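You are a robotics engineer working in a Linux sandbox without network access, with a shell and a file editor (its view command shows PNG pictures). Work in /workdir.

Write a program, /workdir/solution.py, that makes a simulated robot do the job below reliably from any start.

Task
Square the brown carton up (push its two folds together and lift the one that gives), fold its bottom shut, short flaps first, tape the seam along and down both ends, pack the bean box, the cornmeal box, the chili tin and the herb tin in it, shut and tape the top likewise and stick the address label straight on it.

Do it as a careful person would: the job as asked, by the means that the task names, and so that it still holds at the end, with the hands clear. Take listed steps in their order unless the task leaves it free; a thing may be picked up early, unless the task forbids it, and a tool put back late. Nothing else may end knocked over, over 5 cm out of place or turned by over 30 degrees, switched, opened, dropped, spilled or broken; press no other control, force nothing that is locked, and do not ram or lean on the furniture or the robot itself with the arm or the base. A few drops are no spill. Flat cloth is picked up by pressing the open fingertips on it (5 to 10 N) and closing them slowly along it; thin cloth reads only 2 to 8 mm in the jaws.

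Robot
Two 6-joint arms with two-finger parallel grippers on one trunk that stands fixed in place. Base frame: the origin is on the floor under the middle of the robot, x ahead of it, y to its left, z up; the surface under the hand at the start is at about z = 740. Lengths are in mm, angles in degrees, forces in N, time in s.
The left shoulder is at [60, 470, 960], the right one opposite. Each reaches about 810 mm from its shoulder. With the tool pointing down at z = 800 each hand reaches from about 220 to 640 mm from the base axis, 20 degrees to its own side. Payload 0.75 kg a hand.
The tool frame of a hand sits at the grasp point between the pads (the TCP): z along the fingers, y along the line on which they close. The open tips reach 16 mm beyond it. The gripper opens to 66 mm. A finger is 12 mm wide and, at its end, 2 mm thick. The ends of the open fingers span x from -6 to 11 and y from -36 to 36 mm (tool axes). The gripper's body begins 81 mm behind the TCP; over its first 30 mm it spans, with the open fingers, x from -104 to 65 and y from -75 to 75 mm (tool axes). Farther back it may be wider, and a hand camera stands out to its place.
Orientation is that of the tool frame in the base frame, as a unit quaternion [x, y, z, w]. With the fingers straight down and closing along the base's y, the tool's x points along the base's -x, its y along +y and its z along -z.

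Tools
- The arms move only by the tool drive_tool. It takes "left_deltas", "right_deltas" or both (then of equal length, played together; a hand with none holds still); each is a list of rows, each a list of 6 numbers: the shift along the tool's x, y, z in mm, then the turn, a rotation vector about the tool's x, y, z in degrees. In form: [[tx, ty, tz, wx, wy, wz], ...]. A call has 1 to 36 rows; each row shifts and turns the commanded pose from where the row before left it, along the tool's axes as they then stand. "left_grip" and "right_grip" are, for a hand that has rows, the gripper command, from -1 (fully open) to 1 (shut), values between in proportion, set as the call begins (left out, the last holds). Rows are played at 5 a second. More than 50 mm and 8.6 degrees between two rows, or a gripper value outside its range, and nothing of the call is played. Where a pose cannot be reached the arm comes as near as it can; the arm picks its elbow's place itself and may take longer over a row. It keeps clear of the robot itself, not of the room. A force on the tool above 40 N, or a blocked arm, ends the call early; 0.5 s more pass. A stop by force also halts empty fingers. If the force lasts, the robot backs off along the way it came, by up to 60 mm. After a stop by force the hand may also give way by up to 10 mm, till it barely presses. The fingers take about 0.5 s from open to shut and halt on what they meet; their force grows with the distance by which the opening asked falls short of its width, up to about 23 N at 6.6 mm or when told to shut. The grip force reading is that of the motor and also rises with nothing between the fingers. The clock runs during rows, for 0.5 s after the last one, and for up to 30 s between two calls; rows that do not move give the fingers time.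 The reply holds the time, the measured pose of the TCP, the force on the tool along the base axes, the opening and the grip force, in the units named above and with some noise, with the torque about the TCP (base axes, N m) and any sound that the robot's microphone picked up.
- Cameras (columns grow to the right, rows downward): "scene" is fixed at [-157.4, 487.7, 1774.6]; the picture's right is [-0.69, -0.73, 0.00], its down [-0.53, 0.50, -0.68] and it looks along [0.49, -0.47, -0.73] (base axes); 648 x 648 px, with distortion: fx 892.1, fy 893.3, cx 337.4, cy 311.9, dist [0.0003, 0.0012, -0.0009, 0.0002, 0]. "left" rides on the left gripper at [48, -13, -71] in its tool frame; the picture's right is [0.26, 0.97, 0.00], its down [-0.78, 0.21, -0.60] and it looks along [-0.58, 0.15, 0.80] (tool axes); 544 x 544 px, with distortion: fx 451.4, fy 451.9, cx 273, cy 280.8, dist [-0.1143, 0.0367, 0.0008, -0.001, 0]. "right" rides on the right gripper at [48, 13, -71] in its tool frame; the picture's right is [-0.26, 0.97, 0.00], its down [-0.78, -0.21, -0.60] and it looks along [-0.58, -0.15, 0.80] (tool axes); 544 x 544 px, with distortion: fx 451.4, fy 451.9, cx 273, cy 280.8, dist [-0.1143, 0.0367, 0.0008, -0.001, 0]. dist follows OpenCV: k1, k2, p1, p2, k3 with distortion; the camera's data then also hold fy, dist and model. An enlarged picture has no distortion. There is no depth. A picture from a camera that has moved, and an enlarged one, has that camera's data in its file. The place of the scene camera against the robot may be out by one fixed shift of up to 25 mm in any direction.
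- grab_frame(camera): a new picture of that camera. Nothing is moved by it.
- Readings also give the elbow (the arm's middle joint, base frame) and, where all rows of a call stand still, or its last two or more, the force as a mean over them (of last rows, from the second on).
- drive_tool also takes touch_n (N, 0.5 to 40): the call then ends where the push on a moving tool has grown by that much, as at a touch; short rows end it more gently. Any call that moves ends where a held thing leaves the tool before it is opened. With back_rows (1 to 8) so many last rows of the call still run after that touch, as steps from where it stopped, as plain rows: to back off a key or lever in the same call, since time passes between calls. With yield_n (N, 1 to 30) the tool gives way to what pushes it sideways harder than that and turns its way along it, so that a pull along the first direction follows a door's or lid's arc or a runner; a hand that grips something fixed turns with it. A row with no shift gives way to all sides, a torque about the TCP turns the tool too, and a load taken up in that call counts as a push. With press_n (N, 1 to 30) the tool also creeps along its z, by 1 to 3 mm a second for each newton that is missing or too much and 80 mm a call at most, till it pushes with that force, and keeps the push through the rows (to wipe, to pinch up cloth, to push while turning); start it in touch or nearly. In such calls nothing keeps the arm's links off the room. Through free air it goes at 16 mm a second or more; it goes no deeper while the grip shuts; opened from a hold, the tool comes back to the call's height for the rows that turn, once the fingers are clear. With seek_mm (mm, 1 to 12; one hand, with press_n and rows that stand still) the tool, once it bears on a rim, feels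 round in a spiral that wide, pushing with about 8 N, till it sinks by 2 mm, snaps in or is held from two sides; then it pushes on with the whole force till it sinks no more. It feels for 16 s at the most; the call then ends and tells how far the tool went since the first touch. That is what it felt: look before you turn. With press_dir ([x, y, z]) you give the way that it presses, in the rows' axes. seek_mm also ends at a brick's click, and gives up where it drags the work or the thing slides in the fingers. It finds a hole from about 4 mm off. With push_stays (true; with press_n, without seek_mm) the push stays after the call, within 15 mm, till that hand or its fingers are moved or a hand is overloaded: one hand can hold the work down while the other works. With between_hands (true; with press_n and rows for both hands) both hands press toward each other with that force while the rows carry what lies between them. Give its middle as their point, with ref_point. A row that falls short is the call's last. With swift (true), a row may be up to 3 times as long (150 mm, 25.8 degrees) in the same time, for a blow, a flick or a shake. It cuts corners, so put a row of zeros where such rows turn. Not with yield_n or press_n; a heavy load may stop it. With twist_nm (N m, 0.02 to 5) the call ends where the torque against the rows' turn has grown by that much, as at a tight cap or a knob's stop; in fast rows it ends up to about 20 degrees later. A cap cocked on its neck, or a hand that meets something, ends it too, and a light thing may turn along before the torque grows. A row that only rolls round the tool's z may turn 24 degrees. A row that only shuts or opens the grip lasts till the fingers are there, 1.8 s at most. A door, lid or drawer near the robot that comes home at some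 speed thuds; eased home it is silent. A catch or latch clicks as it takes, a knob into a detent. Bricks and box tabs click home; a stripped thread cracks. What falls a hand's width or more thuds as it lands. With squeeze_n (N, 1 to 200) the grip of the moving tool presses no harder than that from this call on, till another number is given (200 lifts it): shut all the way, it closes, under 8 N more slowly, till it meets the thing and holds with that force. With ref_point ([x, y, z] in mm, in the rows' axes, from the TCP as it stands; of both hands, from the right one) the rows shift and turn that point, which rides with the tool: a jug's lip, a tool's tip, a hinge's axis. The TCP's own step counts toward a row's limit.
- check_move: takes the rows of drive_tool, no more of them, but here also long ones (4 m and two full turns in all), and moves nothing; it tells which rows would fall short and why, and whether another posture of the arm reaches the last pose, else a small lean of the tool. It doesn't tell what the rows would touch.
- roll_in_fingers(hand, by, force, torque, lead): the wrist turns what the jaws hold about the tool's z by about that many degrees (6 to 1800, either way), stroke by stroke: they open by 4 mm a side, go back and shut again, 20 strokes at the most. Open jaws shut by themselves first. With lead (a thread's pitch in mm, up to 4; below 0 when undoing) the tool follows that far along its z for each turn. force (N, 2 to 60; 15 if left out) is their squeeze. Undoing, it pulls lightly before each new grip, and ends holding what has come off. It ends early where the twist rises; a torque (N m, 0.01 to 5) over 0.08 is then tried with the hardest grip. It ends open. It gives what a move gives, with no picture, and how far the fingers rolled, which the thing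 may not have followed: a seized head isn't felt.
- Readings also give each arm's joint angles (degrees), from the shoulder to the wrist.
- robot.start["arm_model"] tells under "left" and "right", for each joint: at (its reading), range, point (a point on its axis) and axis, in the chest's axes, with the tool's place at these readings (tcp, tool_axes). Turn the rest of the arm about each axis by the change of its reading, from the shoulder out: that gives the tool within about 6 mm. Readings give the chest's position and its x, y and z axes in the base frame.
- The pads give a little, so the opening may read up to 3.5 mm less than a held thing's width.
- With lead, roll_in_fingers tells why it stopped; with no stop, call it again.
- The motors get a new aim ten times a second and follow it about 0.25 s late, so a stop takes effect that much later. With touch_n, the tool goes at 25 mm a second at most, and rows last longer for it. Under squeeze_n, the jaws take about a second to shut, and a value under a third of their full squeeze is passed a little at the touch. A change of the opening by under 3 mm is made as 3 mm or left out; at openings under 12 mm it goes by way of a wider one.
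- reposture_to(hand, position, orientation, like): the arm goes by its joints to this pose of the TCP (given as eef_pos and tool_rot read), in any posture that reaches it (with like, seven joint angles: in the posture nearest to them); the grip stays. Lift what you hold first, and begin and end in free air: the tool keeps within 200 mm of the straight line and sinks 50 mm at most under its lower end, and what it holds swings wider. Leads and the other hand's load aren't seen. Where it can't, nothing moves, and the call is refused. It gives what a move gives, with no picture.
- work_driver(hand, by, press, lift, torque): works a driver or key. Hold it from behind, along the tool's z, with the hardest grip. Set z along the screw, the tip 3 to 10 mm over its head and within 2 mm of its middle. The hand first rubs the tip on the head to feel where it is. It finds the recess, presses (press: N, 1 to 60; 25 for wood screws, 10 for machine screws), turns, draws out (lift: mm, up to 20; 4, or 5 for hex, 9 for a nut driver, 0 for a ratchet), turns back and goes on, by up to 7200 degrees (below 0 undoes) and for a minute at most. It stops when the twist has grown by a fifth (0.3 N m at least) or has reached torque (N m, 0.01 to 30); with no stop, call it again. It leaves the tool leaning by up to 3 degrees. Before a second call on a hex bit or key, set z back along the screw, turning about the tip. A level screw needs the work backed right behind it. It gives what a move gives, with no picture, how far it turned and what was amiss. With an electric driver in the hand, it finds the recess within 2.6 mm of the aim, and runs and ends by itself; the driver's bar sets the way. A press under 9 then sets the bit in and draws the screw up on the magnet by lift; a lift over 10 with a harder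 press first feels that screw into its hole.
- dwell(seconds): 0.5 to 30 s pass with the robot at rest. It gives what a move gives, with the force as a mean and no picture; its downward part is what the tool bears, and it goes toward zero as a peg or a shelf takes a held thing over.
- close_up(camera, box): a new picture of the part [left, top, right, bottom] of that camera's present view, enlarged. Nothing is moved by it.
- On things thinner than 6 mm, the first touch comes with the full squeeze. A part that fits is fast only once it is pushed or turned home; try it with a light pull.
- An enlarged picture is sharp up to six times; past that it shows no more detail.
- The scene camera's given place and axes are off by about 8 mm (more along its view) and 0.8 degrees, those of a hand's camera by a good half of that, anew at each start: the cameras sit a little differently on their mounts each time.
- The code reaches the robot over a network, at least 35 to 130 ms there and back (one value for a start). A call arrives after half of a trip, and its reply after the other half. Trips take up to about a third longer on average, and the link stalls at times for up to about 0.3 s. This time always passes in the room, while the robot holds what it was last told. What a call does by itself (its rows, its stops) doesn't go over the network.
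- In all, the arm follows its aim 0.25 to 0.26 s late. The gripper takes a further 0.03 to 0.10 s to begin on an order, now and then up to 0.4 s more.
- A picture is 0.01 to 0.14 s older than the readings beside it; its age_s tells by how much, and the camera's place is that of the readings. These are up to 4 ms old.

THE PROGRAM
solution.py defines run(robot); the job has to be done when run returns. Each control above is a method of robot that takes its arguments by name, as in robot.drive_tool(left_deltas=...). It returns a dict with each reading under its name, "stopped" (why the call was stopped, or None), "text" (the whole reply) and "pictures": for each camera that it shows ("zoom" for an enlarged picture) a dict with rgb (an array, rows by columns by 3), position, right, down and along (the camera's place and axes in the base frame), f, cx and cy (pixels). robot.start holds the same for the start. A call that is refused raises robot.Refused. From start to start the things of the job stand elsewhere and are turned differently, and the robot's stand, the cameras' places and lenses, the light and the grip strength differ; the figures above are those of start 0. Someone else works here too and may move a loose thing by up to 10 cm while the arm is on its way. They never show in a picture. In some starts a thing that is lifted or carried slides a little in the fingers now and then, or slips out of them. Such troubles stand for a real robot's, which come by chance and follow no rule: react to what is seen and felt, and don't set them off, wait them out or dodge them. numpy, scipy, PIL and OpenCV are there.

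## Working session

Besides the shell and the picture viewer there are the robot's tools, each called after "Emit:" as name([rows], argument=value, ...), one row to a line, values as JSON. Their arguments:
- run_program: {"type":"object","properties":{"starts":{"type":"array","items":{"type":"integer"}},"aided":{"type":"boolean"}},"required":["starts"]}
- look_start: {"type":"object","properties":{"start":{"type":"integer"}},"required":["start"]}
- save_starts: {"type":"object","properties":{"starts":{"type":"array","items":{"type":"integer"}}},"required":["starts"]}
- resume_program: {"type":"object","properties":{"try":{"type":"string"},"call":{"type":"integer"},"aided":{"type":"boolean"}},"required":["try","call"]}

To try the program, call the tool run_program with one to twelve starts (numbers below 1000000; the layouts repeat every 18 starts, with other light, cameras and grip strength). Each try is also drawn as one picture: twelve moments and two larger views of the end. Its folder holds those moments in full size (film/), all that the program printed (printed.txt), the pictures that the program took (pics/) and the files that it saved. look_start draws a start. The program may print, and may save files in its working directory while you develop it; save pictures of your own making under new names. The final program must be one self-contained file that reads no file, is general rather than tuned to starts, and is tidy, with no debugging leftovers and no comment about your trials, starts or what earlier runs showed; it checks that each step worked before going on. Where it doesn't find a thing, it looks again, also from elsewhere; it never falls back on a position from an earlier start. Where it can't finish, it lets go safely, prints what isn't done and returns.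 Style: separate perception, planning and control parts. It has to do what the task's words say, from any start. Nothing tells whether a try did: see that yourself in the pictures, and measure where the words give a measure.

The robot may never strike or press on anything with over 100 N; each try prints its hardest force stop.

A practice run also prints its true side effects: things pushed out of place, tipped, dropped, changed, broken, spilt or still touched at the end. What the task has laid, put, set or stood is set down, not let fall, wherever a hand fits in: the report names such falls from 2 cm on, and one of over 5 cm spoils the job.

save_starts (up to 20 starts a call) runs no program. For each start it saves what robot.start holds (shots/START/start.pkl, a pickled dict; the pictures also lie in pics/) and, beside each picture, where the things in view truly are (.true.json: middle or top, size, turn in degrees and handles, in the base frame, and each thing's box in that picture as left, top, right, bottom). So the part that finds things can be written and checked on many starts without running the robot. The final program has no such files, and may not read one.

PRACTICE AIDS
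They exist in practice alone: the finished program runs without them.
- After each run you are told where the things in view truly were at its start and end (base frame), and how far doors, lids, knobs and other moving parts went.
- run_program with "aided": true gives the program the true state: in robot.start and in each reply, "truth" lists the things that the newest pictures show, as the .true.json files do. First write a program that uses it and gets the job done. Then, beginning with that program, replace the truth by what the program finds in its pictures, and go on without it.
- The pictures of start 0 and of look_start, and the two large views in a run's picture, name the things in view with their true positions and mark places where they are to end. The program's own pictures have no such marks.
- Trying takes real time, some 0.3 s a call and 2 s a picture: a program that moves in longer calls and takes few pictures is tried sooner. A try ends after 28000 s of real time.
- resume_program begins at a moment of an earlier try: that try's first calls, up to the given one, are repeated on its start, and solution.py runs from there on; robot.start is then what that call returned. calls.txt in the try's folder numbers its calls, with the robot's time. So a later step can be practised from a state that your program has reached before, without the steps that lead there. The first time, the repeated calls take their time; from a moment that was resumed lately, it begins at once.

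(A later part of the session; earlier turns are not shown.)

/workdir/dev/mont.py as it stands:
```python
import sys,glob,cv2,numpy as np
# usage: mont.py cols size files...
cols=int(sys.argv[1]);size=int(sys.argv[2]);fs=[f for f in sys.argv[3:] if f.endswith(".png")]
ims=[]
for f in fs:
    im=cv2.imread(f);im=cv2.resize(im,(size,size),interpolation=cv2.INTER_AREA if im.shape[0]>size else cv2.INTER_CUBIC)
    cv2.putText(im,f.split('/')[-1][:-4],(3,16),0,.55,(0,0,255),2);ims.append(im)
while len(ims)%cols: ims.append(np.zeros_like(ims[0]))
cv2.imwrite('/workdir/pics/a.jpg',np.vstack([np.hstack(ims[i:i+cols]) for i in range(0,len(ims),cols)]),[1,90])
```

```bash
cd /workdir && cat dev/steps.py dev/sfm.py dev/cal1.py dev/cal2.py dev/cal3.py dev/sag.py dev/exp.py last solution.py dev/lay.py
```

```text
from dv import *
def frame(g):
    """carton frame from truth: origin at the rim's middle, x along the seam (near +x)"""
    t=g.fresh
    for u,v,o in(('brown carton','brown carton back wall',90),('brown carton left wall','brown carton right wall',0)):
        if u in t and v in t:
            P=[np.array(t[u]['centre']),np.array(t[v]['centre'])]
            c=(P[0]+P[1])/2; y=wrap(t['brown carton']['yaw'] if 'brown carton' in t else np.degrees(np.arctan2(*(P[0]-P[1])[1::-1]))+o,180)
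            return level(c[0],c[1],c[2]+50.5,y)
    f=t['brown carton']; y=wrap(f['yaw'],180); F=level(*f['centre'],y)
    w=[np.array(t[k]['centre']) for k in t if k.endswith('wall')][0]; s=np.sign((F.inv()@w)[1])
    return F@Pose((0,s*76.5,50.5))
def short_at(C,end,a,dz=0,t0=46,side=1):
    d=-end*C.R[:,0]; hinge=C@vec(end*110.5,0,-3.5)
    e=Z*cosd(a)+d*sind(a); n=Z*sind(a)-d*cosd(a)
    f=-d if end>0 else rot(Z,np.interp(a,[50,90],[-15,0]))@-d
    if a<=62: return back(hinge+76*e+2*n+Z*dz,f,t0,25,side*end)
    return back(hinge+51*e+3*n+Z*dz,f,np.interp(a,[62,90,120],[t0,30,5]),0,side*end)
def long_at(C,sd,a,dz=0,x=0,side=1):
    d=-sd*C.R[:,1]; hinge=C@vec(x,sd*76.5,0)
    e=Z*cosd(a)+d*sind(a); n=Z*sind(a)-d*cosd(a)
    return back(hinge+76*e+2*n+Z*dz,d,np.interp(a,[0,40,80],[85,65,55]),np.interp(a,[0,50,80],[25,25,15]),side)
def straddle(C,x,dz,az=-30,t=45,y=0):
    f=C.R@rot(Z,az)@X; R=axes(lean(f,t),x=-f); return Pose(C@vec(x,y,2+dz)-R@vec(8,0,16),R)
def gun_truth(g):
    t=g.truth['red tape gun']; log('   gun',t['centre'],t['yaw'],t['tilt'],t.get('handles'))
def roller_true(g):
    t=g.truth['red tape gun']; c=np.array(t['centre']); d=np.array(t['handles'][0])-c
    u=rot(Z,wrap(t["yaw"],180))@-X; th=np.degrees(np.arctan2(d[2],d@u))+11
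    K=level(*g.truth['brown carton inside']['top'][:2],916.5,wrap(g.truth['brown carton inside']['yaw'],180))
    p=c-u*(141.5*cosd(th)-50.5*sind(th))-Z*(141.5*sind(th)+50.5*cosd(th))
    log('   TRUE roller',K.inv()@p,'theta',round(th),'yaw',round(wrap(np.degrees(np.arctan2(u[1],u[0]))-K.yaw,180)),'tilt',t['tilt'],'carton',K.p[:2])
def loaded(h,T,loads,q):
    q=near(h,T,q); W=np.zeros(6)
    for F,at in loads: W+=np.r_[F,np.cross((at-T.p)/1000,F)]
    return fk(h,q+SOFT*(jac(h,q).T@W))[0]
def side(K,s,gap,tilt,z=-85):
    'open tips on the long wall s (+1 left), tips in a line along x'
    n=K.R[:,1]*s; R=axes(-n*cosd(tilt)-K.R[:,2]*sind(tilt),x=-K.R[:,2])
    return Pose(K@vec(0,s*(78.3+gap),z)-R@vec(2.5,0,16),R)
def side2(K,s,gap,tilt,roll,yaw=0,z=-60):
    'closed tips on the long wall s; tool leans down by tilt, roll 0 = camera down, +90 = camera toward carton +x'
    n=K.R[:,1]*s; u=K.R[:,2]; zz=rot(u,yaw*s)@(-n*cosd(tilt)-u*sind(tilt)); R=axes(zz,x=-u*cosd(roll)+rot(u,yaw*s)@K.R[:,0]*sind(roll))
    return Pose(K@vec(0,s*(78.3+gap),z)-R@vec(2.5,0,16),R)
def pull_at(hinge,d,a,dz=0,t0=46,side=1):
    'flap with hinge point, falling toward d, at angle a; hand on the d side'
    e=Z*cosd(a)+d*sind(a); n=Z*sind(a)-d*cosd(a)
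    if a<=62: return back(hinge+76*e+2*n+Z*dz,-d,t0,25,side)
    return back(hinge+51*e+3*n+Z*dz,-d,np.interp(a,[62,90,120],[t0,30,12]),0,side)
from dv import *
import glob,time,itertools
import scipy.sparse as sp
from scipy.sparse.linalg import spsolve
def features(v,hand=True):
    g=cv2.cvtColor(v.rgb,cv2.COLOR_RGB2GRAY); m=np.full(g.shape,255,np.uint8)
    if hand:
        cv2.fillPoly(m,[np.array([[0,260],[240,215],[235,300],[150,544],[0,544]]),np.array([[544,150],[365,190],[365,260],[450,544],[544,544]])],0) if False else None
    k,d=cv2.SIFT_create(1200,contrastThreshold=.02,enable_precise_upscale=True).detectAndCompute(g,m)
    u=np.array([p.pt for p in k]); d=np.sqrt(d/d.sum(1,keepdims=True)).astype(np.float32)
    return u,cv2.undistortPoints(u.reshape(-1,1,2),v.K,v.dist).reshape(-1,2),d
def match(a,b):
    S=a[2]@b[2].T; j=S.argmax(1); i=np.arange(len(j)); best=S[i,j].copy(); mutual=S.argmax(0)[j]==i; S[i,j]=0
    ok=mutual&((1-best)<.6*(1-S.max(1)))
    return i[ok],j[ok]
def triangulate(P,N):
    A=np.zeros((3,3)); b=np.zeros(3)
    for p,n in zip(P,N):
        d=unit(p.R@np.r_[n,1]); M=np.eye(3)-np.outer(d,d); A+=M; b+=M@p.p
    return np.linalg.solve(A+1e-9*np.eye(3),b)
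def build(V):
    F=[features(v) for v in V]; parent={}
    def find(x):
        while parent.setdefault(x,x)!=x: x=parent[x]
        return x
    members={}
    pairs=[]
    for a,b in itertools.combinations(range(len(V)),2):
        i,j=match(F[a],F[b])
        ok=np.linalg.norm(F[a][0][i]-F[b][0][j],axis=1)>4; i,j=i[ok],j[ok]
        if len(i)<15: continue
        E,m=cv2.findEssentialMat(F[a][1][i],F[b][1][j],np.eye(3),cv2.USAC_MAGSAC,.999,.003)
        if m is None or m.sum()<15: continue
        m=m[:,0]>0; pairs.append((m.sum(),a,b,i[m],j[m]))
    for n,a,b,i,j in sorted(pairs,key=lambda p:-p[0]):
        for x,y in zip(i,j):
            r,s=find((a,x)),find((b,y))
            if r==s: continue
            A=members.setdefault(r,{r[0]:r[1]}); B=members.setdefault(s,{s[0]:s[1]})
            if set(A)&set(B): continue
            parent[s]=r; A.update(B); del members[s]
    return F,[m for m in members.values() if len(m)>=3]
def ba(P,P0,Xs,ci,pi,N,sig,it=10,scale=1.0):
    n=len(P)
    for k in range(it):
        R=np.array([p.R for p in P])[ci]; t=np.array([p.p for p in P])[ci]; d=Xs[pi]-t
        q=np.einsum('nji,nj->ni',R,d); z=np.maximum(q[:,2],20); r=(q[:,:2]/z[:,None]-N)*450; e=np.linalg.norm(r,axis=1)
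        w=1/(1+(e/scale)**2)
        D=np.zeros((len(z),2,3)); D[:,0,0]=D[:,1,1]=450/z; D[:,:,2]=-q[:,:2]*450/z[:,None]**2
        JX=D@R.transpose(0,2,1); JC=np.concatenate([-JX,np.cross(JX,d[:,None,:])*np.pi/180],2)
        rows=np.arange(2*len(z)).reshape(-1,2,1)
        J=sp.csr_matrix(((np.concatenate([JC,JX],2)*np.sqrt(w)[:,None,None]).ravel(),(np.broadcast_to(rows,(len(z),2,9)).ravel(),np.broadcast_to(np.c_[ci[:,None]*6+np.arange(6),n*6+pi[:,None]*3+np.arange(3)][:,None,:],(len(z),2,9)).ravel())),shape=(2*len(z),6*n+3*len(Xs)))
        pw=np.r_[np.tile(1/np.array(sig)**2,n),np.full(3*len(Xs),1e-5)]
        pr=np.r_[np.concatenate([np.r_[a.p-b.p,rotvec(a.R@b.R.T)] for a,b in zip(P,P0)]),np.zeros(3*len(Xs))]
        H=(J.T@J+sp.diags(pw)).tocsr(); gr=J.T@(r*np.sqrt(w)[:,None]).ravel()+pw*pr
        A=H[:6*n,:6*n].toarray(); B=H[:6*n,6*n:]; Cb=H[6*n:,6*n:].tobsr((3,3)); Ci=sp.bsr_matrix((np.linalg.inv(Cb.data),Cb.indices,Cb.indptr))
        S=A-(B@Ci@B.T).toarray(); dc=-np.linalg.solve(S,gr[:6*n]-B@(Ci@gr[6*n:])); dx=-Ci@(gr[6*n:]+B.T@dc)
        P=[Pose(p.p+x[:3],from_rotvec(x[3:])@p.R) for p,x in zip(P,dc.reshape(-1,6))]; Xs=Xs+dx.reshape(-1,3)
    return P,Xs,e,A
def solve(run):
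    files=sorted(glob.glob(f'runs/{run}/v*_left.pkl')+glob.glob(f'runs/{run}/v*_right.pkl')); V=[load(f) for f in files]
    t=time.time(); F,T=build(V); print('tracks',len(T),time.time()-t)
    P0=[v.pose for v in V]; P=P0
    for scale in(30,15,8,4,2,1,1):
        Xs=np.array([triangulate([P[c] for c in m],[F[c][1][i] for c,i in m.items()]) for m in T]) if scale in(30,8) else Xs
        ci=np.array([c for m in T for c in m]); pi=np.array([k for k,m in enumerate(T) for c in m]); N=np.array([F[c][1][i] for m in T for c,i in m.items()])
        P,Xs,e,A=ba(P,P0,Xs,ci,pi,N,[10,10,10,3,3,3],4,scale); print(scale,np.median(e).round(2),(e<1.5).mean().round(2))
    cnt=np.bincount(ci[e<1.5],minlength=len(V)); print(cnt)
    good=np.bincount(pi[e<1.5],minlength=len(T))>=4
    pickle.dump((files,P,cnt,Xs[good]),open(f'runs/{run}/sfm.pkl','wb'))
if __name__=='__main__': solve(sys.argv[1])
from dv import *
from scipy.optimize import least_squares
import plot
def data(run,lo=80):
    files,P,cnt,Xs=pickle.load(open(f'runs/{run}/sfm.pkl','rb')); D=[]
    for f,p,c in zip(files,P,cnt):
        if c<lo: continue
        v=load(f); h='left' if 'left' in f else 'right'; r=v.r
        T=Pose(r[h+'_eef_pos'],Rotation.from_quat(r[h+'_tool_rot']).as_matrix()); q=np.delete(np.array(r[h+'_joint angles'],float),2)
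        D.append(dict(h=h,q=q,T=T,cam=v.pose,P=p,n=c))
    return D,Xs
def gravity(h,q,com=(-10,0,-115)):
    T,el,w=fk(h,q); J=jac(h,q); F=vec(0,0,-.75*9.81); c=T@vec(*com)
    t=J.T@np.r_[F,np.cross((c-T.p)/1000,F)]
    ax=J[3:,1]
    fore=(el+w)/2+(w-el)*.2; up=SHOULDER[h]+(el-SHOULDER[h])*.68
    t[2]+=ax@np.cross((fore-el)/1000,vec(0,0,-7.2)); t[1]+=ax@(np.cross((fore-SHOULDER[h])/1000,vec(0,0,-7.2))+np.cross((up-SHOULDER[h])/1000,vec(0,0,-7.8)))
    return t
if __name__=='__main__':
  D,Xs=data(sys.argv[1]); np.set_printoptions(precision=2)
  for d in D: d['g']=gravity(d['h'],d['q'])
  def pred(x,d,terms):
    k=HANDS.index(d['h']); y=x[7+k*24:7+k*24+24]; dq=y[:6]+terms[0]*y[12:18]*np.tanh(d['g']/.02)+terms[1]*y[18:24]*d['g']
    C=fk(d['h'],d['q']+dq)[0]@fk(d['h'],d['q'])[0].inv()@d['cam']@Pose(y[6:9],from_rotvec(y[9:12]))
    c=vec(400,0,900); R=from_rotvec(x[3:6]); Pm=Pose(c+x[:3]+(1+x[6]/100)*R@(d['P'].p-c),R@d['P'].R)
    return C,Pm
  for terms in((0,0),(1,0),(0,1),(1,1)):
    def res(x):
        r=[]
        for d in D:
            C,Pm=pred(x,d,terms); r.append(np.r_[Pm.p-C.p,rotvec(Pm.R@C.R.T)*5])
        return np.r_[np.ravel(r),x*.05]
    s=least_squares(res,np.zeros(55),loss='soft_l1',max_nfev=12); r=res(s.x)[:-55].reshape(-1,6)
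    print(terms,'rms',np.sqrt((r**2).mean(0))/[1,1,1,5,5,5],'gauge',s.x[:7])
    for k in(0,1): y=s.x[7+k*24:31+k*24]; print('  off',y[:6],'mount',y[6:12],'\n  lash',y[12:18],'flex',y[18:])
  pan=[(f'{h} {w} j{j}',[],[]) for h in HANDS for w in('g','q') for j in range(6)]
  for d in D:
    k=HANDS.index(d['h']); y=s.x[7+k*24:31+k*24]; C,Pm=pred(s.x,d,terms)
    Tt=Pm@Pose(y[6:9],from_rotvec(y[9:12])).inv()@d['cam'].inv()@fk(d['h'],d['q'])[0]
    dq=near(d['h'],Tt,d['q'],-30)
    if dq is None: continue
    for j in range(6): 
        for m,u in enumerate((d['g'][j],d['q'][j])): pan[12*k+6*m+j][1].append(u); pan[12*k+6*m+j][2].append(dq[j]-d['q'][j])
  plot.grid(pan,6)
from cal1 import *
D,Xs=data(sys.argv[1],120); np.set_printoptions(precision=2)
for d in D: d['g']=gravity(d['h'],d['q']); d['m']=fk(d['h'],d['q'])[0].inv()@d['cam']
def gauge(x): c=vec(400,0,900); R=from_rotvec(x[3:6]); return lambda p:c+x[:3]+(1+x[6]/100)*(p-c)@R.T,R
def res(x,terms):
    r=[]; G,R=gauge(x)
    for d in D:
        k=HANDS.index(d['h']); y=x[7+k*24:31+k*24]; dq=y[:6]+terms[0]*y[12:18]*np.tanh(d['g']/.02)+terms[1]*y[18:24]*d['g']
        C=fk(d['h'],d['q']+dq)[0]@d['m']@Pose(y[6:9],from_rotvec(y[9:12]))
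        r.append(np.r_[G(d['P'].p)-C.p,rotvec(R@d['P'].R@C.R.T)*5])
    return np.r_[np.ravel(r)/.5,x/np.r_[[50]*3,[5]*3,5,np.tile([1,1,1,2,2,2,5,5,5,.5,.5,.5]+[.3]*6+[1]*6,2)]]
for terms in((0,0),(0,1),(1,1)):
    x=np.zeros(55)
    for it in range(6):
        r=res(x,terms)
        if it<3: J=np.array([(res(x+e*1e-3,terms)-r)/1e-3 for e in np.eye(55)]).T
        w=np.ones(len(r)); w[:-55]=1/(1+(r[:-55]/2)**2) if it>1 else 1
        H=J.T@(J*w[:,None]); x-=np.linalg.solve(H,J.T@(w*r))
    r=res(x,terms)[:-55].reshape(-1,6)*.5; sd=np.sqrt(np.diag(np.linalg.inv(H)))
    print(terms,'rms',np.sqrt((r**2).mean(0))/[1,1,1,5,5,5],'gauge',x[:7],sd[:7])
    for k in(0,1):
        y=x[7+k*24:31+k*24]; s=sd[7+k*24:31+k*24]; print('  off',y[:6],'mount',y[6:12],'\n   sd',s[:12])
        if terms[1]: print('  lash',y[12:18],'flex',y[18:],s[18:])
    P=gauge(x)[0](Xs)
    for n,c,z in(('label',(502,193),815),('bean',(430,91),780),('corn',(554,62),780),('chili',(297,93),780),('herb',(383,175),780)):
        m=(np.linalg.norm(P[:,:2]-c,axis=1)<(45 if n=='label' else 22))&(abs(P[:,2]-z)<12); print('   ',n,m.sum(),(np.median(P[m,2])-z).round(1),end='')
    print(); pickle.dump(x,open(f'runs/{sys.argv[1]}/cal{terms[0]}{terms[1]}.pkl','wb'))
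from cal1 import *
D,Xs=data(sys.argv[1],120); np.set_printoptions(precision=2)
for d in D: d['g']=gravity(d['h'],d['q']); d['m']=fk(d['h'],d['q'])[0].inv()@d['cam']
M=np.array([np.r_[(camera_on(d['h']).inv()@d['m']).p,rotvec((camera_on(d['h']).inv()@d['m']).R)] for d in D])
for h in HANDS:
    k=[d['h']==h for d in D]; print('read mount scatter',M[k].mean(0),M[k].std(0))
def gauge(x): c=vec(400,0,900); R=from_rotvec(x[3:6]); return lambda p:c+x[:3]+(1+x[6]/100)*(p-c)@R.T,R
K=40
def res(x,t):
    r=[]; G,R=gauge(x)
    for d in D:
        h=d['h']; k=HANDS.index(h); y=x[7+k*K:7+k*K+K]; q=d['q']; a=np.radians(q)
        dq=y[:6]+t[0]*y[12:18]*d['g']+t[2]*(y[24:30]*np.sin(a)+y[30:36]*np.cos(a))
        C=fk(h,q+dq)[0]@d['m']@Pose(y[6:9],from_rotvec(y[9:12]))
        if t[1]: B=from_rotvec(y[21:24]*[1,1,0]); C=Pose(SHOULDER[h]+y[18:21]+B@(C.p-SHOULDER[h]),B@C.R)
        if t[3]:
            T,el,w=fk(h,q); C=C.moved(unit(el-SHOULDER[h])*y[36]+unit(w-el)*y[37])
        r.append(np.r_[G(d['P'].p)-C.p,rotvec(R@d['P'].R@C.R.T)*5])
    return np.r_[np.ravel(r)/.5,x/np.r_[[50]*3,[5]*3,5,np.tile([1,1,1,2,2,2,8,8,8,.5,.5,.5]+[1]*6+[3]*3+[.5]*3+[.3]*12+[2]*4,2)]]
n=7+2*K
for terms in((0,0,0,0),(0,1,0,0),(0,0,1,0),(0,0,0,1),(1,1,1,1)):
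    x=np.zeros(n)
    for it in range(6):
        r=res(x,terms)
        if it<2: J=np.array([(res(x+e*1e-3,terms)-r)/1e-3 for e in np.eye(n)]).T
        w=np.ones(len(r)); w[:-n]=1/(1+(r[:-n]/2)**2) if it>1 else 1
        H=J.T@(J*w[:,None]); x-=np.linalg.solve(H,J.T@(w*r))
    r=res(x,terms)[:-n].reshape(-1,6)*.5
    print(terms,'mad',np.median(abs(r),0)*1.48/[1,1,1,5,5,5],'gauge',x[:7])
    for k in(0,1):
        y=x[7+k*K:7+k*K+K]; print('  off',y[:6],'mount',y[6:12],*([y[12:18]] if terms[0] else []),*([y[18:24]] if terms[1] else []),*([y[24:30],y[30:36]] if terms[2] else []),*([y[36:38]] if terms[3] else []))
    P=gauge(x)[0](Xs)
    for nm,c,z in(('label',(502,193),815),('bean',(430,91),780),('corn',(554,62),780),('chili',(297,93),780),('herb',(383,175),780)):
        m=(np.linalg.norm(P[:,:2]-c,axis=1)<(45 if nm=='label' else 22))&(abs(P[:,2]-z)<12); print('   ',nm,(np.median(P[m,2])-z).round(1),end='')
    print()
from cal1 import *
L=[]
with open(f'runs/{sys.argv[1]}/loads.pkl','rb') as f:
    while True:
        try: L.append(pickle.load(f))
        except EOFError: break
pan=[]; np.set_printoptions(precision=3)
for h in HANDS:
    S=[l for l in L if l[0]==h]; qc0=np.array([l[1] for l in S]); qm=np.array([near(h,l[6],l[2],-9) for l in S]); G=np.array([gravity(h,q) for q in qm]); G[:,0]=0; sg=np.sign(np.diff(qc0,axis=0,prepend=qc0[:1]))
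    def err(x):
        c=vec(334,0,1020); R=from_rotvec(x[3:6]); O=Pose(c+x[:3]-R@c,R)
        qc=[near(h,O@l[5],l[1],-9) for l in S]
        return qm-np.array([l[1] if q is None else q for q,l in zip(qc,S)])
    f=lambda x:(err(x)-G*x[6:12]-sg*x[12:18])[1:].ravel()
    s=least_squares(f,np.zeros(18),loss='soft_l1',f_scale=.3,diff_step=1e-3,x_scale=[5]*3+[1]*15,jac=lambda x:np.array([(f(x+e*1e-3)-f(x))/1e-3 for e in np.eye(18)]).T,max_nfev=15); print(h,s.x[:6],'\n g',s.x[6:12],'\n fr',s.x[12:],'\n mad',1.48*np.median(abs(s.fun.reshape(-1,6)),0))
    E=err(s.x)
    for j in range(6): pan.append((f'{h}{j}',G[1:,j] if j else qm[1:,0],E[1:,j]))
plot.grid(pan,6)
from steps import *
PTS=np.array([[x,y,z] for x,y,z in[(0,0,16),(0,36,16),(0,-36,16),(0,75,-81),(0,-75,-81),(62,0,-75),(-104,0,-100),(-104,0,-135),(0,0,-200)]],float)
def safe(h,q):
    T,el,w=fk(h,q); P=T@PTS; s=1 if h=='left' else -1
    return P[:,2].min()>870 and P[:,0].max()<590 and P[:,0].min()>170 and (s*P[:,1]).min()>-260 and slack(q)>6
def run(robot):
    g=Rig(robot); g.quiet=True; rng=np.random.default_rng(1)
    park={'left':vec(-10,-20,120,0,60,0),'right':vec(-10,-20,120,0,60,0)}
    g.swing(**park); g.look('scene')
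    for h in HANDS:
        n=0
        while n<45:
            tg=vec(rng.uniform(330,620),rng.uniform(-250,130) if h=='left' else rng.uniform(-300,60),760)
            d=lean(rot(Z,rng.uniform(0,360))@X,rng.uniform(0,60))
            T=look_at(h,tg,d,rng.uniform(260,420),rot(Z,rng.uniform(0,360))@X)
            S=[q for q in ik(h,T) if safe(h,q) and q[4]>8 and all(safe(h,g.qa[h]+(q-g.qa[h])*t) for t in np.linspace(0,1,15))]
            if not S: continue
            g.swing(**{h:S[0]}); g.look(h); n+=1
        g.swing(**{h:vec(20,-20,100,0,70,g.qa[h][5])}); g.swing(**{h:park[h]})
#!/bin/bash
# last [cols size]: print log of newest run and montage
d=$(ls -d /workdir/runs/* | tail -1); echo $d; cd $d; cut -c1-${W:-230} log.txt | tail -${N:-60}; tail -5 printed.txt | cut -c1-300
if [ -n "$1" ]; then c=$1; s=$2; shift; shift; /workdir/py /workdir/dev/mont.py $c $s ${@:-v*.png}; fi
import sys, shutil
sys.path.insert(0,'/workdir/dev')
def run(robot):
    shutil.copy('/workdir/dev/exp.py','exp_used.txt')
    import exp
    exp.run(robot)
import json,glob,pickle
from dv import *
for s in range(18):
    T={}
    for f in glob.glob(f'shots/{s}/pics/*.true.json'):
        d=json.load(open(f)); d=d if isinstance(d,list) else d.get('things',d)
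        for t in d: T[t['name']]=t
    st=pickle.load(open(f'shots/{s}/start.pkl','rb'))
    def p(n,y=True):
        t=T.get(n)
        if not t: return '   ?   '
        c=t.get('centre') or t.get('top'); return f"({c[0]:.0f},{c[1]:.0f}"+(f",{t.get('yaw',0):.0f})" if y else ')')
    c=T.get('brown carton',dict(centre=[0,0,0],yaw=0)); F=level(*c['centre'],c['yaw'])
    print(s,'car',p('brown carton'),'L',(F@[-110,0,0])[:2].round(),'R',(F@[260,0,0])[:2].round(),'bean',p('bean box'),'corn',p('cornmeal box'),'ch',p('chili tin',0),'he',p('herb tin',0),'gun',p('red tape gun'),'feed',p('label feeder'),'leaf',p('leaflet'),'cam',np.round(st['pictures']['scene']['position']))
```

View /workdir/start0/pics/000_scene.png

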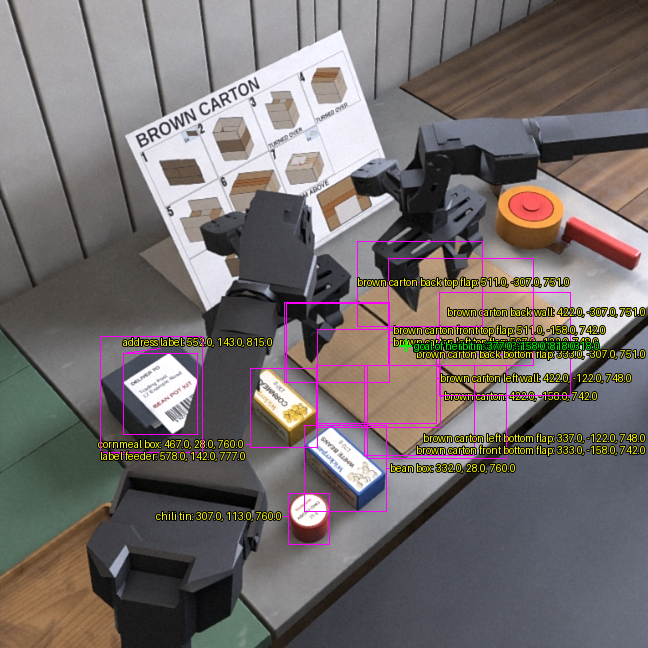

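```bash
cd /workdir && ./py dev/lay.py; ls runs | wc -l; du -sh runs; for r in 023 026 032 039 042 044 045 056 058 064 065; do ls runs/${r}_start11/*.txt | tr '\n' ' '; echo; done
```

```text
0 car (422,-158,-90) L [422. -48.] R [ 422. -418.] bean (332,28,0) corn (467,28,0) ch (307,113) he (442,145) gun    ?    feed (578,142,-90) leaf    ?    cam [-157.  488. 1775.]
1 car (365,-216,-77) L [ 340. -109.] R [ 423. -469.] bean (518,16,-5) corn (254,-4,1) ch (287,136) he (430,96) gun    ?    feed (561,145,-88) leaf    ?    cam [-159.  438. 1819.]
2 car (372,-157,-90) L [372. -47.] R [ 372. -417.] bean (282,28,0) corn (417,28,0) ch (256,201) he (346,165) gun    ?    feed (528,143,-90) leaf    ?    cam [ 268. -762. 1431.]
3 car (365,-110,-66) L [320. -10.] R [ 471. -348.] bean (329,82,-11) corn (521,149,30) ch (279,164) he (402,196) gun    ?    feed    ?    leaf    ?    cam [ 258. -630. 1567.]
4 car    ?    L [-110.    0.] R [260.   0.] bean (255,-3,-8) corn (392,-54,1) ch (574,-107) he (253,78) gun    ?    feed (583,98,-95) leaf    ?    cam [ 231. -862. 1424.]
5 car (422,-258,-90) L [ 422. -148.] R [ 422. -518.] bean (341,-88,34) corn (589,-109,-98) ch (325,66) he (412,49) gun    ?    feed (578,42,-90) leaf    ?    cam [  67.  252. 1531.]
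6 car (348,-165,-91) L [350. -55.] R [ 343. -425.] bean (293,29,0) corn (432,4,0) ch (451,149) he (284,175) gun    ?    feed    ?    leaf    ?    cam [ 288. -669. 1507.]
7 car (436,-179,-114) L [481. -79.] R [ 330. -417.] bean (323,-5,1) corn (574,22,-19) ch (454,194) he (465,45) gun    ?    feed    ?    leaf    ?    cam [  95. -780. 1405.]
8 car (358,-148,-72) L [324. -43.] R [ 438. -395.] bean (332,81,31) corn (551,53,-38) ch (286,200) he (469,187) gun    ?    feed (599,202,-89) leaf    ?    cam [ 248. -730. 1375.]
9 car (389,-235,-118) L [ 441. -138.] R [ 267. -465.] bean (282,-37,-14) corn (427,-15,56) ch (262,57) he (442,104) gun    ?    feed    ?    leaf    ?    cam [ 164. -789. 1462.]
10 car (372,-158,-90) L [372. -48.] R [ 372. -418.] bean (279,132,-108) corn (417,28,0) ch (519,-1) he (386,141) gun    ?    feed (528,142,-90) leaf    ?    cam [  -7.  240. 1593.]
11 car (372,-107,-90) L [372.   3.] R [ 372. -367.] bean (430,91,-176) corn (554,62,-156) ch (297,93) he (383,175) gun    ?    feed (528,193,-90) leaf    ?    cam [ -98.  409. 1378.]
12 car    ?    L [-110.    0.] R [260.   0.] bean (263,51,-32) corn (425,3,179) ch (257,-51) he (534,-2) gun    ?    feed (432,129,-74) leaf    ?    cam [   8. -769. 1406.]
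13 car (372,-58,-90) L [372.  52.] R [ 372. -318.] bean (282,128,0) corn (417,128,0) ch (257,213) he (383,266) gun    ?    feed    ?    leaf    ?    cam [-545. -960. 1836.]
14 car    ?    L [-110.    0.] R [260.   0.] bean (282,-72,0) corn (417,-72,0) ch (369,49) he (274,86) gun    ?    feed (528,42,-90) leaf (731,-322,-90) cam [  36. -833. 1396.]
15 car (342,-76,-80) L [323.  32.] R [ 387. -332.] bean (298,265,177) corn (434,122,-8) ch (402,212) he (252,125) gun    ?    feed    ?    leaf    ?    cam [-464. -733. 2124.]
16 car (422,-208,-90) L [422. -98.] R [ 422. -468.] bean (332,-22,0) corn (482,-36,-82) ch (333,154) he (457,143) gun    ?    feed (578,92,-90) leaf    ?    cam [ 275. -647. 1589.]
17 car (416,-167,-104) L [443. -60.] R [ 353. -419.] bean (264,9,3) corn (405,50,-48) ch (236,88) he (397,164) gun    ?    feed    ?    leaf    ?    cam [ 254. -646. 1583.]
65
1.5G	runs
runs/023_start11/calls.txt runs/023_start11/log.txt runs/023_start11/printed.txt 
runs/026_start11/calls.txt runs/026_start11/log.txt runs/026_start11/printed.txt 
runs/032_start11/calls.txt runs/032_start11/log.txt runs/032_start11/printed.txt 
runs/039_start11/calls.txt runs/039_start11/exp_used.txt runs/039_start11/log.txt runs/039_start11/printed.txt 
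runs/042_start11/calls.txt runs/042_start11/exp_used.txt runs/042_start11/log.txt runs/042_start11/printed.txt 
runs/044_start11/calls.txt runs/044_start11/exp_used.txt runs/044_start11/log.txt runs/044_start11/printed.txt 
runs/045_start11/calls.txt runs/045_start11/exp_used.txt runs/045_start11/log.txt runs/045_start11/printed.txt 
runs/056_start11/calls.txt runs/056_start11/exp_used.txt runs/056_start11/log.txt runs/056_start11/printed.txt 
runs/058_start11/calls.txt runs/058_start11/exp_used.txt runs/058_start11/log.txt runs/058_start11/printed.txt 
runs/064_start11/calls.txt runs/064_start11/exp_used.txt runs/064_start11/log.txt runs/064_start11/printed.txt 
runs/065_start11/calls.txt runs/065_start11/exp_used.txt runs/065_start11/log.txt runs/065_start11/printed.txt 
```

```bash
cd /workdir && for r in 039 042 044 045 056 058 064 065; do echo "== $r"; cat runs/${r}_start11/exp_used.txt; done
```

```text
== 039
from steps import *
def run(robot):
    g=Rig(robot,('037_start11',88)); c=vec(390,-110,880)
    def ang():
        g.peek(c,300); g.carton()
    ang(); C=frame(g); log(C.p,C.yaw)
    at=lambda a,dz=0: short_at(C,-1,a,dz,42)
    g.go(right=g.aim['right'].moved(Z*70)); g.swing(right=[at(0,80).turned(Y,-25),at(0,30)])
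    g.go(right=[at(0,0)]+[at(a,np.interp(a,[0,30,60],[-8,-6,-2])) for a in np.linspace(0,138,24)],step=10,hold=12); ang()
    g.go(right=[at(125),at(110),at(110,130)]); ang(); C=frame(g)
    for h,sd,side in(('right',-1,-1),('left',1,1)):
        at=lambda a,dz=0: long_at(C,sd,a,dz,0,side)
        g.swing(**{h:at(0,45)}); ang()
        g.go(**{h:at(0,0)},step=10)
        for a0,a1 in((0,15),(15,45),(45,85)):
            g.go(**{h:[at(a,np.interp(a,[0,30,60],[-10,-8,-4])) for a in np.linspace(a0,a1,6)]},hold=1); ang()
        g.go(**{h:[at(70),at(55),at(40),at(40,40),at(40,80).moved(Y*sd*120)]}); ang(); C=frame(g)
== 042
from steps import *
def run(robot):
    g=Rig(robot,('040_start11',115)); c=vec(390,-110,880)
    def ang():
        g.peek(c,300); g.carton()
    ang(); C=frame(g); log(C.p,C.yaw)
    at=lambda a,dz=0: short_at(C,1,a,dz,46)
    g.go(right=[g.aim['right'].moved(Z*30),at(100,70),at(100,30)])
    g.go(right=[at(a,-2) for a in np.linspace(90,134,6)],step=10,hold=20); ang()
    g.go(right=[at(120),at(105),at(90),at(90,120)]); ang(); C=frame(g)
    for h,sd,side,z0 in(('right',-1,-1,9),('left',1,1,-2)):
        at=lambda a,dz=0: long_at(C,sd,a,dz+z0,0,side)
        g.swing(**{h:at(0,45)}); ang()
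        g.go(**{h:at(0,0)},step=10)
        for a0,a1 in((0,15),(15,45),(45,88)):
            g.go(**{h:[at(a,np.interp(a,[0,30,60],[-10,-8,-4])) for a in np.linspace(a0,a1,6)]},hold=1 if a1<80 else 25); ang()
        g.go(**{h:[at(70),at(55),at(40),at(40,40),at(40,80).moved(Y*sd*120)]}); ang(); C=frame(g)
== 044
from steps import *
def run(robot):
    g=Rig(robot,('043_start11',157)); c=vec(390,-110,880)
    def ang(r=300):
        g.peek(c,r); g.carton()
    C=g.mem['C']
    g.go(left=straddle(C,-65,-26,y=6),step=8,hold=2); ang()
    H=Pose((-187.7,33.3,-12.6),axes((.327,.02,-.945),x=(-.94,.05,-.33))); g.mem['H']=H
    d=-C.R[:,0]
    g.swing(right=gunpose(vec(470,-330,900),d,85)@H)
    g.go(right=[gunpose(C@vec(150,-130,-30),d,90)@H,gunpose(C@vec(150,0,-45),d,95)@H],hold=2); ang(); gun_truth(g); g.look('right'); g.look('left')
    log(g.pose('right')@H.inv()@vec(-141.5,50.5,0),g.pose('right')@H.inv()@vec(-230,32.6,0))
== 045
from steps import *
def run(robot):
    g=Rig(robot,('044_start11',160)); c=vec(430,-110,920)
    def ang(r=260):
        g.peek(c,r); g.carton(); gun_truth(g); log('   pred',g.pose('right')@H.inv()@vec(-141.5,50.5,0),'roller',C.inv()@(g.pose('right')@H.inv()).p)
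    C=g.mem['C']; H=g.mem['H']; d=-C.R[:,0]
    G=lambda x,y,z,t: gunpose(C@vec(x,y,z+16),d,t)@H
    g.go(right=[G(140,-130,-30,86),G(142,0,-50,86)],hold=2); ang(); g.look('right'); g.look('left')
    for x in (134,128,122,118):
        g.go(right=G(x,0,-50,88),step=4,hold=2)
    ang()
    log(g.truth.keys())
== 056
from steps import *
def run(robot):
    g=Rig(robot,('045_start11',164)); c=vec(390,-110,930)
    C=g.mem['C']; H=g.mem['H']; d=-C.R[:,0]
    def G(x,y,z,t,w,f):
        P=gunpose(C@vec(x,y,z),rot(Z,w)@d,t)
        return loaded('right',P@H,[(4.4*Z,P@vec(-120,45,0)),(C.R@vec(f[0],0,f[1]),P.p)],g.qa['right'])
    def roll(*P):
        for p in P:
            g.quiet=True; g.go(right=G(*p),step=5,ang=3,hold=1); g.peek(c,230); log(p,g.r.get('heard'),'F',g.force('right'),g.r['right_moment'],'roller',C.inv()@(g.pose('right')@H.inv()).p); roller_true(g)
    g.go(left=loaded('left',straddle(C,-65,0,y=0),[(C.R@vec(3,0,-22),C@vec(-65,0,0))],g.qa['left']),step=5)
    roll((130,-4,-52,90,0,(0,0)),(123,-4,-52,90,0,(-4,0)),(123,-4,-52,90,0,(-7,0)),(123,-4,-30,90,0,(-7,0)),(123,-4,0,90,0,(-7,0)),(123,-4,20,90,0,(0,0)),(110,-4,22,88,0,(0,0)),(106,-4,19,86,0,(0,-7)),(20,-5,17,72,0,(0,-7)))
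    g.quiet=False
    L=g.aim['left']; g.go(left=[g.pose('left').moved(Z*35),g.pose('left').moved(vec(30,130,60))])
    roll((-50,-7,13,50,2,(0,-7)),(-104,-8,8,30,4,(0,-7)))
    g.quiet=False
    g.go(left=[straddle(C,20,50,az=-60),straddle(C,20,10,az=-60)]); g.go(left=loaded('left',straddle(C,20,0,az=-60),[(C.R@vec(-3,0,-22),C@vec(20,0,0))],g.qa['left']),step=5)
    roll((-120,-7,12,20,4,(0,0)),(-124,-7,-6,18,4,(0,0)),(-115,-7,-8,18,4,(7,0)),(-115,-7,-30,18,4,(7,0)),(-115,-7,-52,18,4,(7,0)),(-150,-7,-40,30,4,(0,0)),(-170,-50,40,45,4,(0,0)))
== 058
from steps import *
def run(robot):
    g=Rig(robot,('056_start11',204)); c=vec(390,-110,880)
    C=g.mem['C']=level(387,-112,916.5,9); H=g.mem['H']
    def ang(r=330): g.peek(c,r); g.carton()
    T0=Pose((351.4,-518.7,760),axes((.14,.01,-.99),x=(-.99,-.05,-.14))); G0=level(*(T0.p[:2]+rot(Z,3)[:2,:2]@vec(184,-32.6)),769,3)
    ang()
    log(g.aim['right'].p,(g.aim['right']@H.inv()).p)
    g.go(right=g.aim['right'].moved(vec(-20,-40,60))); ang()
    g.swing(right=[gunpose(vec(450,-380,990),-X,50)@H,(G0@H).moved(Z*110)]); ang()
    g.go(right=(G0@H).moved(Z*40)); g.go(right=(G0@H).moved(Z*18),step=5,hold=2); g.peek(G0.p-X*140,250); gun_truth(g)
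    g.grip('right',.0); g.go(right=g.aim['right'].ahead(-100)); g.peek(G0.p-X*140,250); gun_truth(g)
    g.go(left=[g.pose('left').moved(Z*40),g.pose('left').moved(vec(-20,150,60))]); ang()
    for h,s in(('left',1),('right',-1)):
        log(g.qa[h])
        for K,t in((C,25),(C.moved(Z*100).turned(C.R[:,1],90,C@vec(0,0,15)),0),(C.moved(Z*100).turned(C.R[:,1],-90,C@vec(0,0,15)),0),(C.turned(C.R[:,1],180,C@vec(0,0,-85)),-25)):
            T=side(K,s,0,t); log(h,T.p,ik(h,T))
== 064
from steps import *
def run(robot):
    g=Rig(robot,('058_start11',217)); c=vec(390,-110,880)
    C=level(385,-107,916.5,9)
    def ang(r=330): g.peek(c,r); g.carton()
    def both(K,gap,r,t=12): return dict(left=side2(K,1,gap,t,r,0,-88).moved(Z*8-X*8),right=side2(K,-1,gap,t,r,0,-88).moved(Z*8-X*5))
    g.swing(**both(C.moved(Z*130),60,90),grip={'left':1,'right':1})
    g.go(**both(C,20,90)); g.go(**both(C,-8,90),step=5,hold=2); ang()
    P={h:[] for h in HANDS}
    g.go(**both(C.moved(Z*60),-8,90),step=15); ang()
    for i in range(0,31):
        a=6*i; up=np.interp(a,[0,30,150,180],[60,110,110,60])
        for h,T in both(C.moved(Z*up),-8,90+a).items(): P[h].append(T)
    for k in range(0,31,8):
        g.go(**{h:P[h][k:k+8] for h in HANDS},ang=7); ang()
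    g.go(**both(C.moved(-Z*4),-8,270),step=6,hold=2); ang()
    g.go(**both(C,30,270),step=10); ang()
== 065
from steps import *
def run(robot):
    g=Rig(robot,('064_start11',236)); c=vec(390,-100,850)
    C=g.mem['C']=level(382.5,-99,843,-1)
    def ang(r=260): g.peek(c,r); g.carton()
    def both(a,dz): return {h:pull_at(C@vec(0,s*76.5,0),s*C.R[:,1],a,dz,side=s) for h,s in(('left',1),('right',-1))}
    log([ik(h,T) for h,T in both(0,0).items()])
    g.go(**{h:g.aim[h].ahead(-30).moved(Z*130) for h in HANDS})
    g.swing(**both(0,50)); g.go(**both(0,15)); ang()
    a0=0
    for a in(15,35,60,90,110,130):
        B=[both(x,-3) for x in np.arange(a0,a+1,5)]; a0=a
        g.go(**{h:[b[h] for b in B] for h in HANDS},hold=2); ang()
    B=[both(x,10) for x in np.arange(a0,29,-10)]
    g.go(**{h:[b[h] for b in B]+[B[-1][h].moved(Z*50)] for h in HANDS}); ang()
```

```bash
cd /workdir && for r in 023 026 032; do echo "== $r"; cut -c1-170 runs/${r}_start11/log.txt | head -70; done
```

```text
== 023
#1 l [353.  24. 874.] e [ 0.8  0.3 -0.8] [ 1. -0. -0.] F [1. 0. 2.] M [0.05, -0.01, -0.08] op 0.0 q [50 29 89 23 43 36]
#1 r [ 356. -353.  883.] e [-1.3  1.  -1. ] [ 1.  0. -0.] F [ 3.  1. -1.] M [-0.02, 0.02, -0.01] op 66.1 q [ 12   1 126  19  51   0]
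#2 l [353.  25. 769.] e [0.7 1.4 0. ] [ 1. -0.  0.] F [ 0. -0.  2.] M [0.02, 0.04, 0.0] op 0.0 q [50 40 91 32 31 25]
#2 r [ 357. -352.  780.] e [-0.8  2.2  0.7] [1. 0. 0.] F [1. 0. 1.] M [-0.01, 0.03, 0.0] op 66.1 q [ 12  17 130  30  32 -14]
#3 l [351.  25. 751.] e [-1.4  1.5  5. ] [ 1.  0. -0.] F [-10.  13.  14.] M [0.02, -0.02, 0.03] op 0.0 q [50 42 91 35 29 21]
#3 r [ 357. -353.  766.] e [-0.9  1.4  7.7] [ 1.  0. -0.] F [-9. -7. 35.] M [-1.24, 0.58, -0.07] op 65.5 q [ 11  20 131  33  29 -17]
736.9676619898469 741.1252812528126
#4 l [357.  18. 754.] e [4.4 1.2 2. ] [ 1. -1.  0.] F [-2.  3.  1.] M [-0.01, -0.06, 0.01] op 0.0 q [50 43 90 33 29 23]
#4 r [ 353. -345.  772.] e [-4.3  3.2 -3.1] [1. 1. 0.] F [-1. -0. -2.] M [-0.02, -0.05, -0.01] op 66.1 q [ 13  19 130  30  31 -13]
#5 l [353.  16. 753.] e [ 5.2 -0.1  2.5] [ 0. -1.  0.] F [ 1. -0.  1.] M [-0.07, -0.05, -0.01] op 0.0 q [51 43 90 34 29 23]
#5 r [ 360. -348.  777.] e [-1.5  3.8 -1.2] [1. 0. 0.] F [-0.  0. -3.] M [0.01, -0.08, -0.01] op 66.1 q [ 12  18 129  29  32 -12]
#6 l [353.  17. 752.] e [ 5.3 -0.3  1.9] [ 0. -1.  0.] F [ 2. -2.  5.] M [0.03, 0.06, -0.05] op 0.0 q [51 43 90 35 28 22]
#6 r [ 359. -348.  776.] e [-0.3  4.5 -0.6] [ 1.  0. -0.] F [ 2. -0. -0.] M [0.01, 0.06, -0.02] op 66.1 q [ 12  18 130  31  31 -14]
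#7 l [354.  14. 751.] e [7.2 5.6 1.6] [ 1. -0.  0.] F [-6. 12.  9.] M [0.09, 0.0, -0.03] op 0.0 q [51 43 89 32 30 25]
#7 r [ 362. -339.  777.] e [2.6 0.5 0.5] [ 1. -0. -1.] F [-3. -4.  1.] M [-0.06, 0.03, 0.01] op 66.1 q [ 14  18 129  30  31 -11]
#8 l [356.  13. 752.] e [21.8 18.4 -6.8] [ 2. -0.  2.] F [ 1. 11.  2.] M [0.2, 0.18, -0.13] op 0.0 q [51 43 89 33 29 24]
#8 r [ 362. -339.  777.] e [  5.8 -10.2  -1.7] [ 0. -0. -2.] F [  2. -12.  -2.] M [-0.26, 0.06, -0.09] op 66.1 q [ 14  18 129  30  31 -12]
   ANG 2.0 [374.0, -104.0, 742.0] 0 [353.4   5.9   0.2] [ 359.7 -366.3   11.3]
#10 l [352.  10. 752.] e [ 33.6  38.4 -22.3] [4. 1. 3.] F [ 1. 20. -2.] M [0.41, 0.04, -0.11] op 0.0 q [51 43 89 33 29 23]
#10 r [ 361. -339.  797.] e [  9.6 -29.6  -4.2] [-1. -0. -4.] F [  0. -23.  -0.] M [-0.6, -0.03, -0.09] op 66.1 q [ 14  15 129  28  34  -8]
   ANG 9.9 [371.0, -107.0, 742.0] 0 [349.3   3.    0.2] [ 358.2 -366.    31.8]
#12 l [349.  10. 752.] e [ 7.   6.6 -4.2] [ 1. -0.  0.] F [ 2. -0.  3.] M [0.05, 0.01, -0.07] op 0.0 q [52 43 89 34 29 23]
#12 r [ 358. -298.  876.] e [ 2.3 -6.7 -1.5] [ 0.  0. -0.] F [ 0. -5. -1.] M [-0.14, -0.05, -0.01] op 66.1 q [ 21   5 123  20  48   8]
   ANG 44.6 [368.0, -109.0, 742.0] 0 [346.3   2.4   0.2] [ 355.8 -325.9  110.5]
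#14 l [349.  10. 752.] e [ 5.7  7.2 -5.5] [1. 0. 0.] F [ 2. -0.  2.] M [0.06, 0.02, -0.06] op 0.0 q [52 43 89 34 29 23]
#14 r [ 355. -228.  916.] e [ 0.5 -3.   0.2] [ 0.  0. -0.] F [-3. -4.  0.] M [-0.04, -0.03, 0.02] op 66.1 q [ 32   5 113  16  54  22]
   ANG 76.5 [367.0, -110.0, 743.0] 0 [346.2   2.7   0.3] [ 352.7 -255.6  150. ]
== 026
#28 r [ 373. -147.  871.] e [10.6 -0.1 24.8] [ 2. -2. -0.] F [ -7. -12.  25.] M [0.58, 0.34, 0.28] op 64.4 q [47 25 91 -2 63 48]
   ANG 135.0 [388.0, -179.0, 742.0] 0 [ 370.8 -180.7  114.5]
#30 r [ 361. -239.  912.] e [-1.5  4.7  1.1] [ 1. -0.  0.] F [2. 3. 3.] M [0.09, 0.08, 0.02] op 66.1 q [ 38  11 104  -2  65  39]
   ANG 102.9 [379.0, -199.0, 742.0] 0 [ 358.8 -273.1  156.3]
#32 r [ 362. -244.  936.] e [-0.8  0.  -1.1] [0. 0. 0.] F [-0.  0. -2.] M [0.01, 0.0, -0.03] op 66.1 q [ 38   9 102  -3  71  39]
   ANG 89.4 [379.0, -199.0, 742.0] 0 [ 359.2 -277.9  181.5]
#34 r [ 363. -244.  938.] e [0.2 0.4 0.3] [0. 0. 0.] F [ 0.  0. -2.] M [0.03, -0.05, -0.02] op 66.1 q [ 38   9 102  -2  71  39]
   ANG 89.4 [379.0, -199.0, 742.0] 0 [ 360.3 -277.4  182.8]
#36 r [ 363. -269.  915.] e [0.3 2.9 5.3] [ 1. -0.  0.] F [-3.  0. 12.] M [0.38, 0.2, 0.08] op 65.8 q [ 35   8 108  -2  65  36]
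   ANG 90.4 [379.0, -199.0, 742.0] 0 [ 360.4 -302.4  159.6]
#38 r [ 379. -132.  870.] e [16.7 -2.8 59. ] [ 4. -3. -1.] F [5. 4. 2.] M [0.07, 0.04, -0.06] op 66.1 q [47 26 89 -2 61 49]
    {'stopped': 'stopped in row 26 (right hand): the force on the tool passed its limit at 41 N (the rea
   ANG 135.0 [392.0, -166.0, 742.0] 0 [ 377.2 -164.7  112.8]
#40 r [ 379. -131.  870.] e [ 16.5  99.8 -37.5] [ 4. -4. -1.] F [0. 0. 4.] M [0.1, 0.08, 0.05] op 65.8 q [48 26 89 -3 61 50]
    {'stopped': 'stopped in row 7 (right hand): the force on the tool passed its limit at 44 N (the read
   ANG 135.0 [392.0, -165.0, 742.0] 0 [ 377.1 -164.3  113.1]
#42 r [ 361. -220.  925.] e [-2.8  1.1 -3.4] [ 0.  0. -0.] F [ 4.  4. -1.] M [0.05, 0.01, -0.08] op 66.1 q [ 41  12 100  -2  69  42]
#43 r [ 361. -232.  932.] e [-1.1 -0.7 -2.9] [ 0.  0. -0.] F [ 3.  3. -0.] M [0.0, -0.01, -0.01] op 66.1 q [ 39  11 100  -2  71  40]
   ANG 92.3 [386.0, -174.0, 742.0] 0 [ 358.8 -265.8  177. ]
== 032
#36 r [ 224. -307.  835.] e [2.2 0.8 1.9] [ 0. -1.  0.] F [0. 0. 3.] M [-0.06, -0.05, -0.04] op 66.1 q [ 82   2 159 -77  46 154]
   carton [379.0, -199.0, 742.0] -92.0 0 in None kb=0 kt=0 kw=91 fb=0 lb=0 lt=-0 lw=89 rb=-0 rt=-0 rw=89
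#38 r [ 250. -306.  825.] e [-19.4   2.4  10.4] [ 0. -1.  0.] F [-1. -2.  1.] M [-0.07, -0.04, -0.03] op 66.1 q [ 74   5 157 -87  43 157]
    {'right hand out of reach, approached as far as the arm can': "row 4 (row 4: the arm would meet the 
   carton [379.0, -199.0, 742.0] -92.0 0 in None kb=0 kt=0 kw=91 fb=0 lb=0 lt=-0 lw=89 rb=-0 rt=-0 rw=89
#40 r [ 251. -305.  826.] e [0.9 1.1 0.4] [ 1. -0. -0.] F [-1. -1.  2.] M [-0.08, -0.02, -0.1] op 2.4 q [ 73   5 157 -88  43 157]
   carton [379.0, -184.0, 742.0] -92.0 0 in None kb=0 kt=0 kw=89 fb=0 lb=0 lt=-0 lw=91 rb=-2 rt=-0 rw=91
#42 r [ 251. -304.  845.] e [ 0.8  1.3 -0.8] [ 1.  0. -0.] F [-0. -1. -4.] M [0.06, 0.06, 0.03] op 2.4 q [ 73   0 157 -81  43 147]
   carton [378.0, -185.0, 751.0] -91.0 5 in None kb=0 kt=0 kw=94 fb=0 lb=0 lt=-0 lw=86 rb=-1 rt=-0 rw=86
#44 r [ 235. -225.  947.] e [ 0.3 -0.8 -3.3] [ 0.  0. -0.] F [-3. -3. -2.] M [0.04, -0.09, 0.03] op 2.4 q [ 66  -6 121 -19  67 103]
   carton [347.0, -153.0, 807.0] -113.0 27 in [345.0, -143.0, 895.0] kb=0 kt=0 kw=96 fb=0 lb=0 lt=-0 lw=84 rb=0 rt=-0 rw=84
#46 r [ 258. -167. 1009.] e [ 1.7 -0.4 -4.7] [ 0.  0. -0.] F [-2. -3. -1.] M [-0.07, -0.02, 0.02] op 2.4 q [ 52   0 101   8  76 105]
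   carton [347.0, -97.0, 850.0] -138.0 54 in [375.0, -120.0, 931.0] kb=0 kt=0 kw=96 fb=0 ft=1 lb=0 lt=-0 lw=84 rb=-2 rt=-0 rw=84
#48 r [ 281. -138. 1006.] e [ 0.9 -0.7 -5.8] [-0.  1. -1.] F [ 3.  2. -0.] M [-0.08, 0.17, 0.03] op 2.4 q [ 41  -8 121  47  44 103]
   carton [384.0, -37.0, 873.0] -172.0 90 in [397.0, -112.0, 917.0] kb=0 kt=0 kw=95 fb=0 ft=1 lb=0 lt=-0 lw=85 rb=-4 rt=-0 rw=85
#50 r [ 280. -137.  992.] e [ 0.4 -0.  -0.9] [ 1.  0. -0.] F [-1. -2.  8.] M [-0.37, 0.12, 0.09] op 2.4 q [ 41  -7 123  51  42  98]
   carton [385.0, -34.0, 866.0] -172.0 90 in [396.0, -109.0, 911.0] kb=0 kt=0 kw=95 fb=0 ft=2 lb=0 lt=-0 lw=85 rb=-1 rt=-0 rw=85
#52 r [ 280. -139.  988.] e [ 0.1 -1.6 -5.7] [-0.  0. -0.] F [-0. -0.  1.] M [0.05, -0.01, 0.0] op 66.1 q [ 41  -7 123  50  42  99]
   carton [385.0, -34.0, 866.0] -172.0 90 in [396.0, -109.0, 911.0] kb=0 kt=0 kw=95 fb=0 ft=2 lb=0 lt=-0 lw=85 rb=-1 rt=-0 rw=85
#54 r [ 279. -173. 1022.] e [-0.  -0.5 -6.9] [ 0.  1. -0.] F [-0.  0. -2.] M [0.03, -0.03, -0.02] op 66.1 q [ 35 -13 123  47  51 101]
   carton [385.0, -34.0, 866.0] -172.0 90 in [396.0, -109.0, 911.0] kb=0 kt=0 kw=95 fb=0 ft=2 lb=0 lt=-0 lw=85 rb=-1 rt=-0 rw=85
```

```bash
cd /workdir && ls runs/023_start11/v*.png | head -20 | tr '\n' ' '; ./py dev/mont.py 4 400 $(ls runs/023_start11/v*.png | sed -n '2p') $(ls runs/026_start11/v*.png | sed -n '3p') $(ls runs/032_start11/v*.png | sed -n '3p;10p') $(ls runs/039_start11/v*.png | sed -n '3p') $(ls runs/042_start11/v*.png | tail -1) $(ls runs/045_start11/v*.png | sed -n '1p;2p') $(ls runs/056_start11/v*.png | sed -n '12p') $(ls runs/064_start11/v*.png | sed -n '1p;4p') $(ls runs/065_start11/v*.png | tail -1)
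```

```text
runs/023_start11/v01_scene.png runs/023_start11/v02_scene.png runs/023_start11/v03_scene.png runs/023_start11/v04_scene.png 
```

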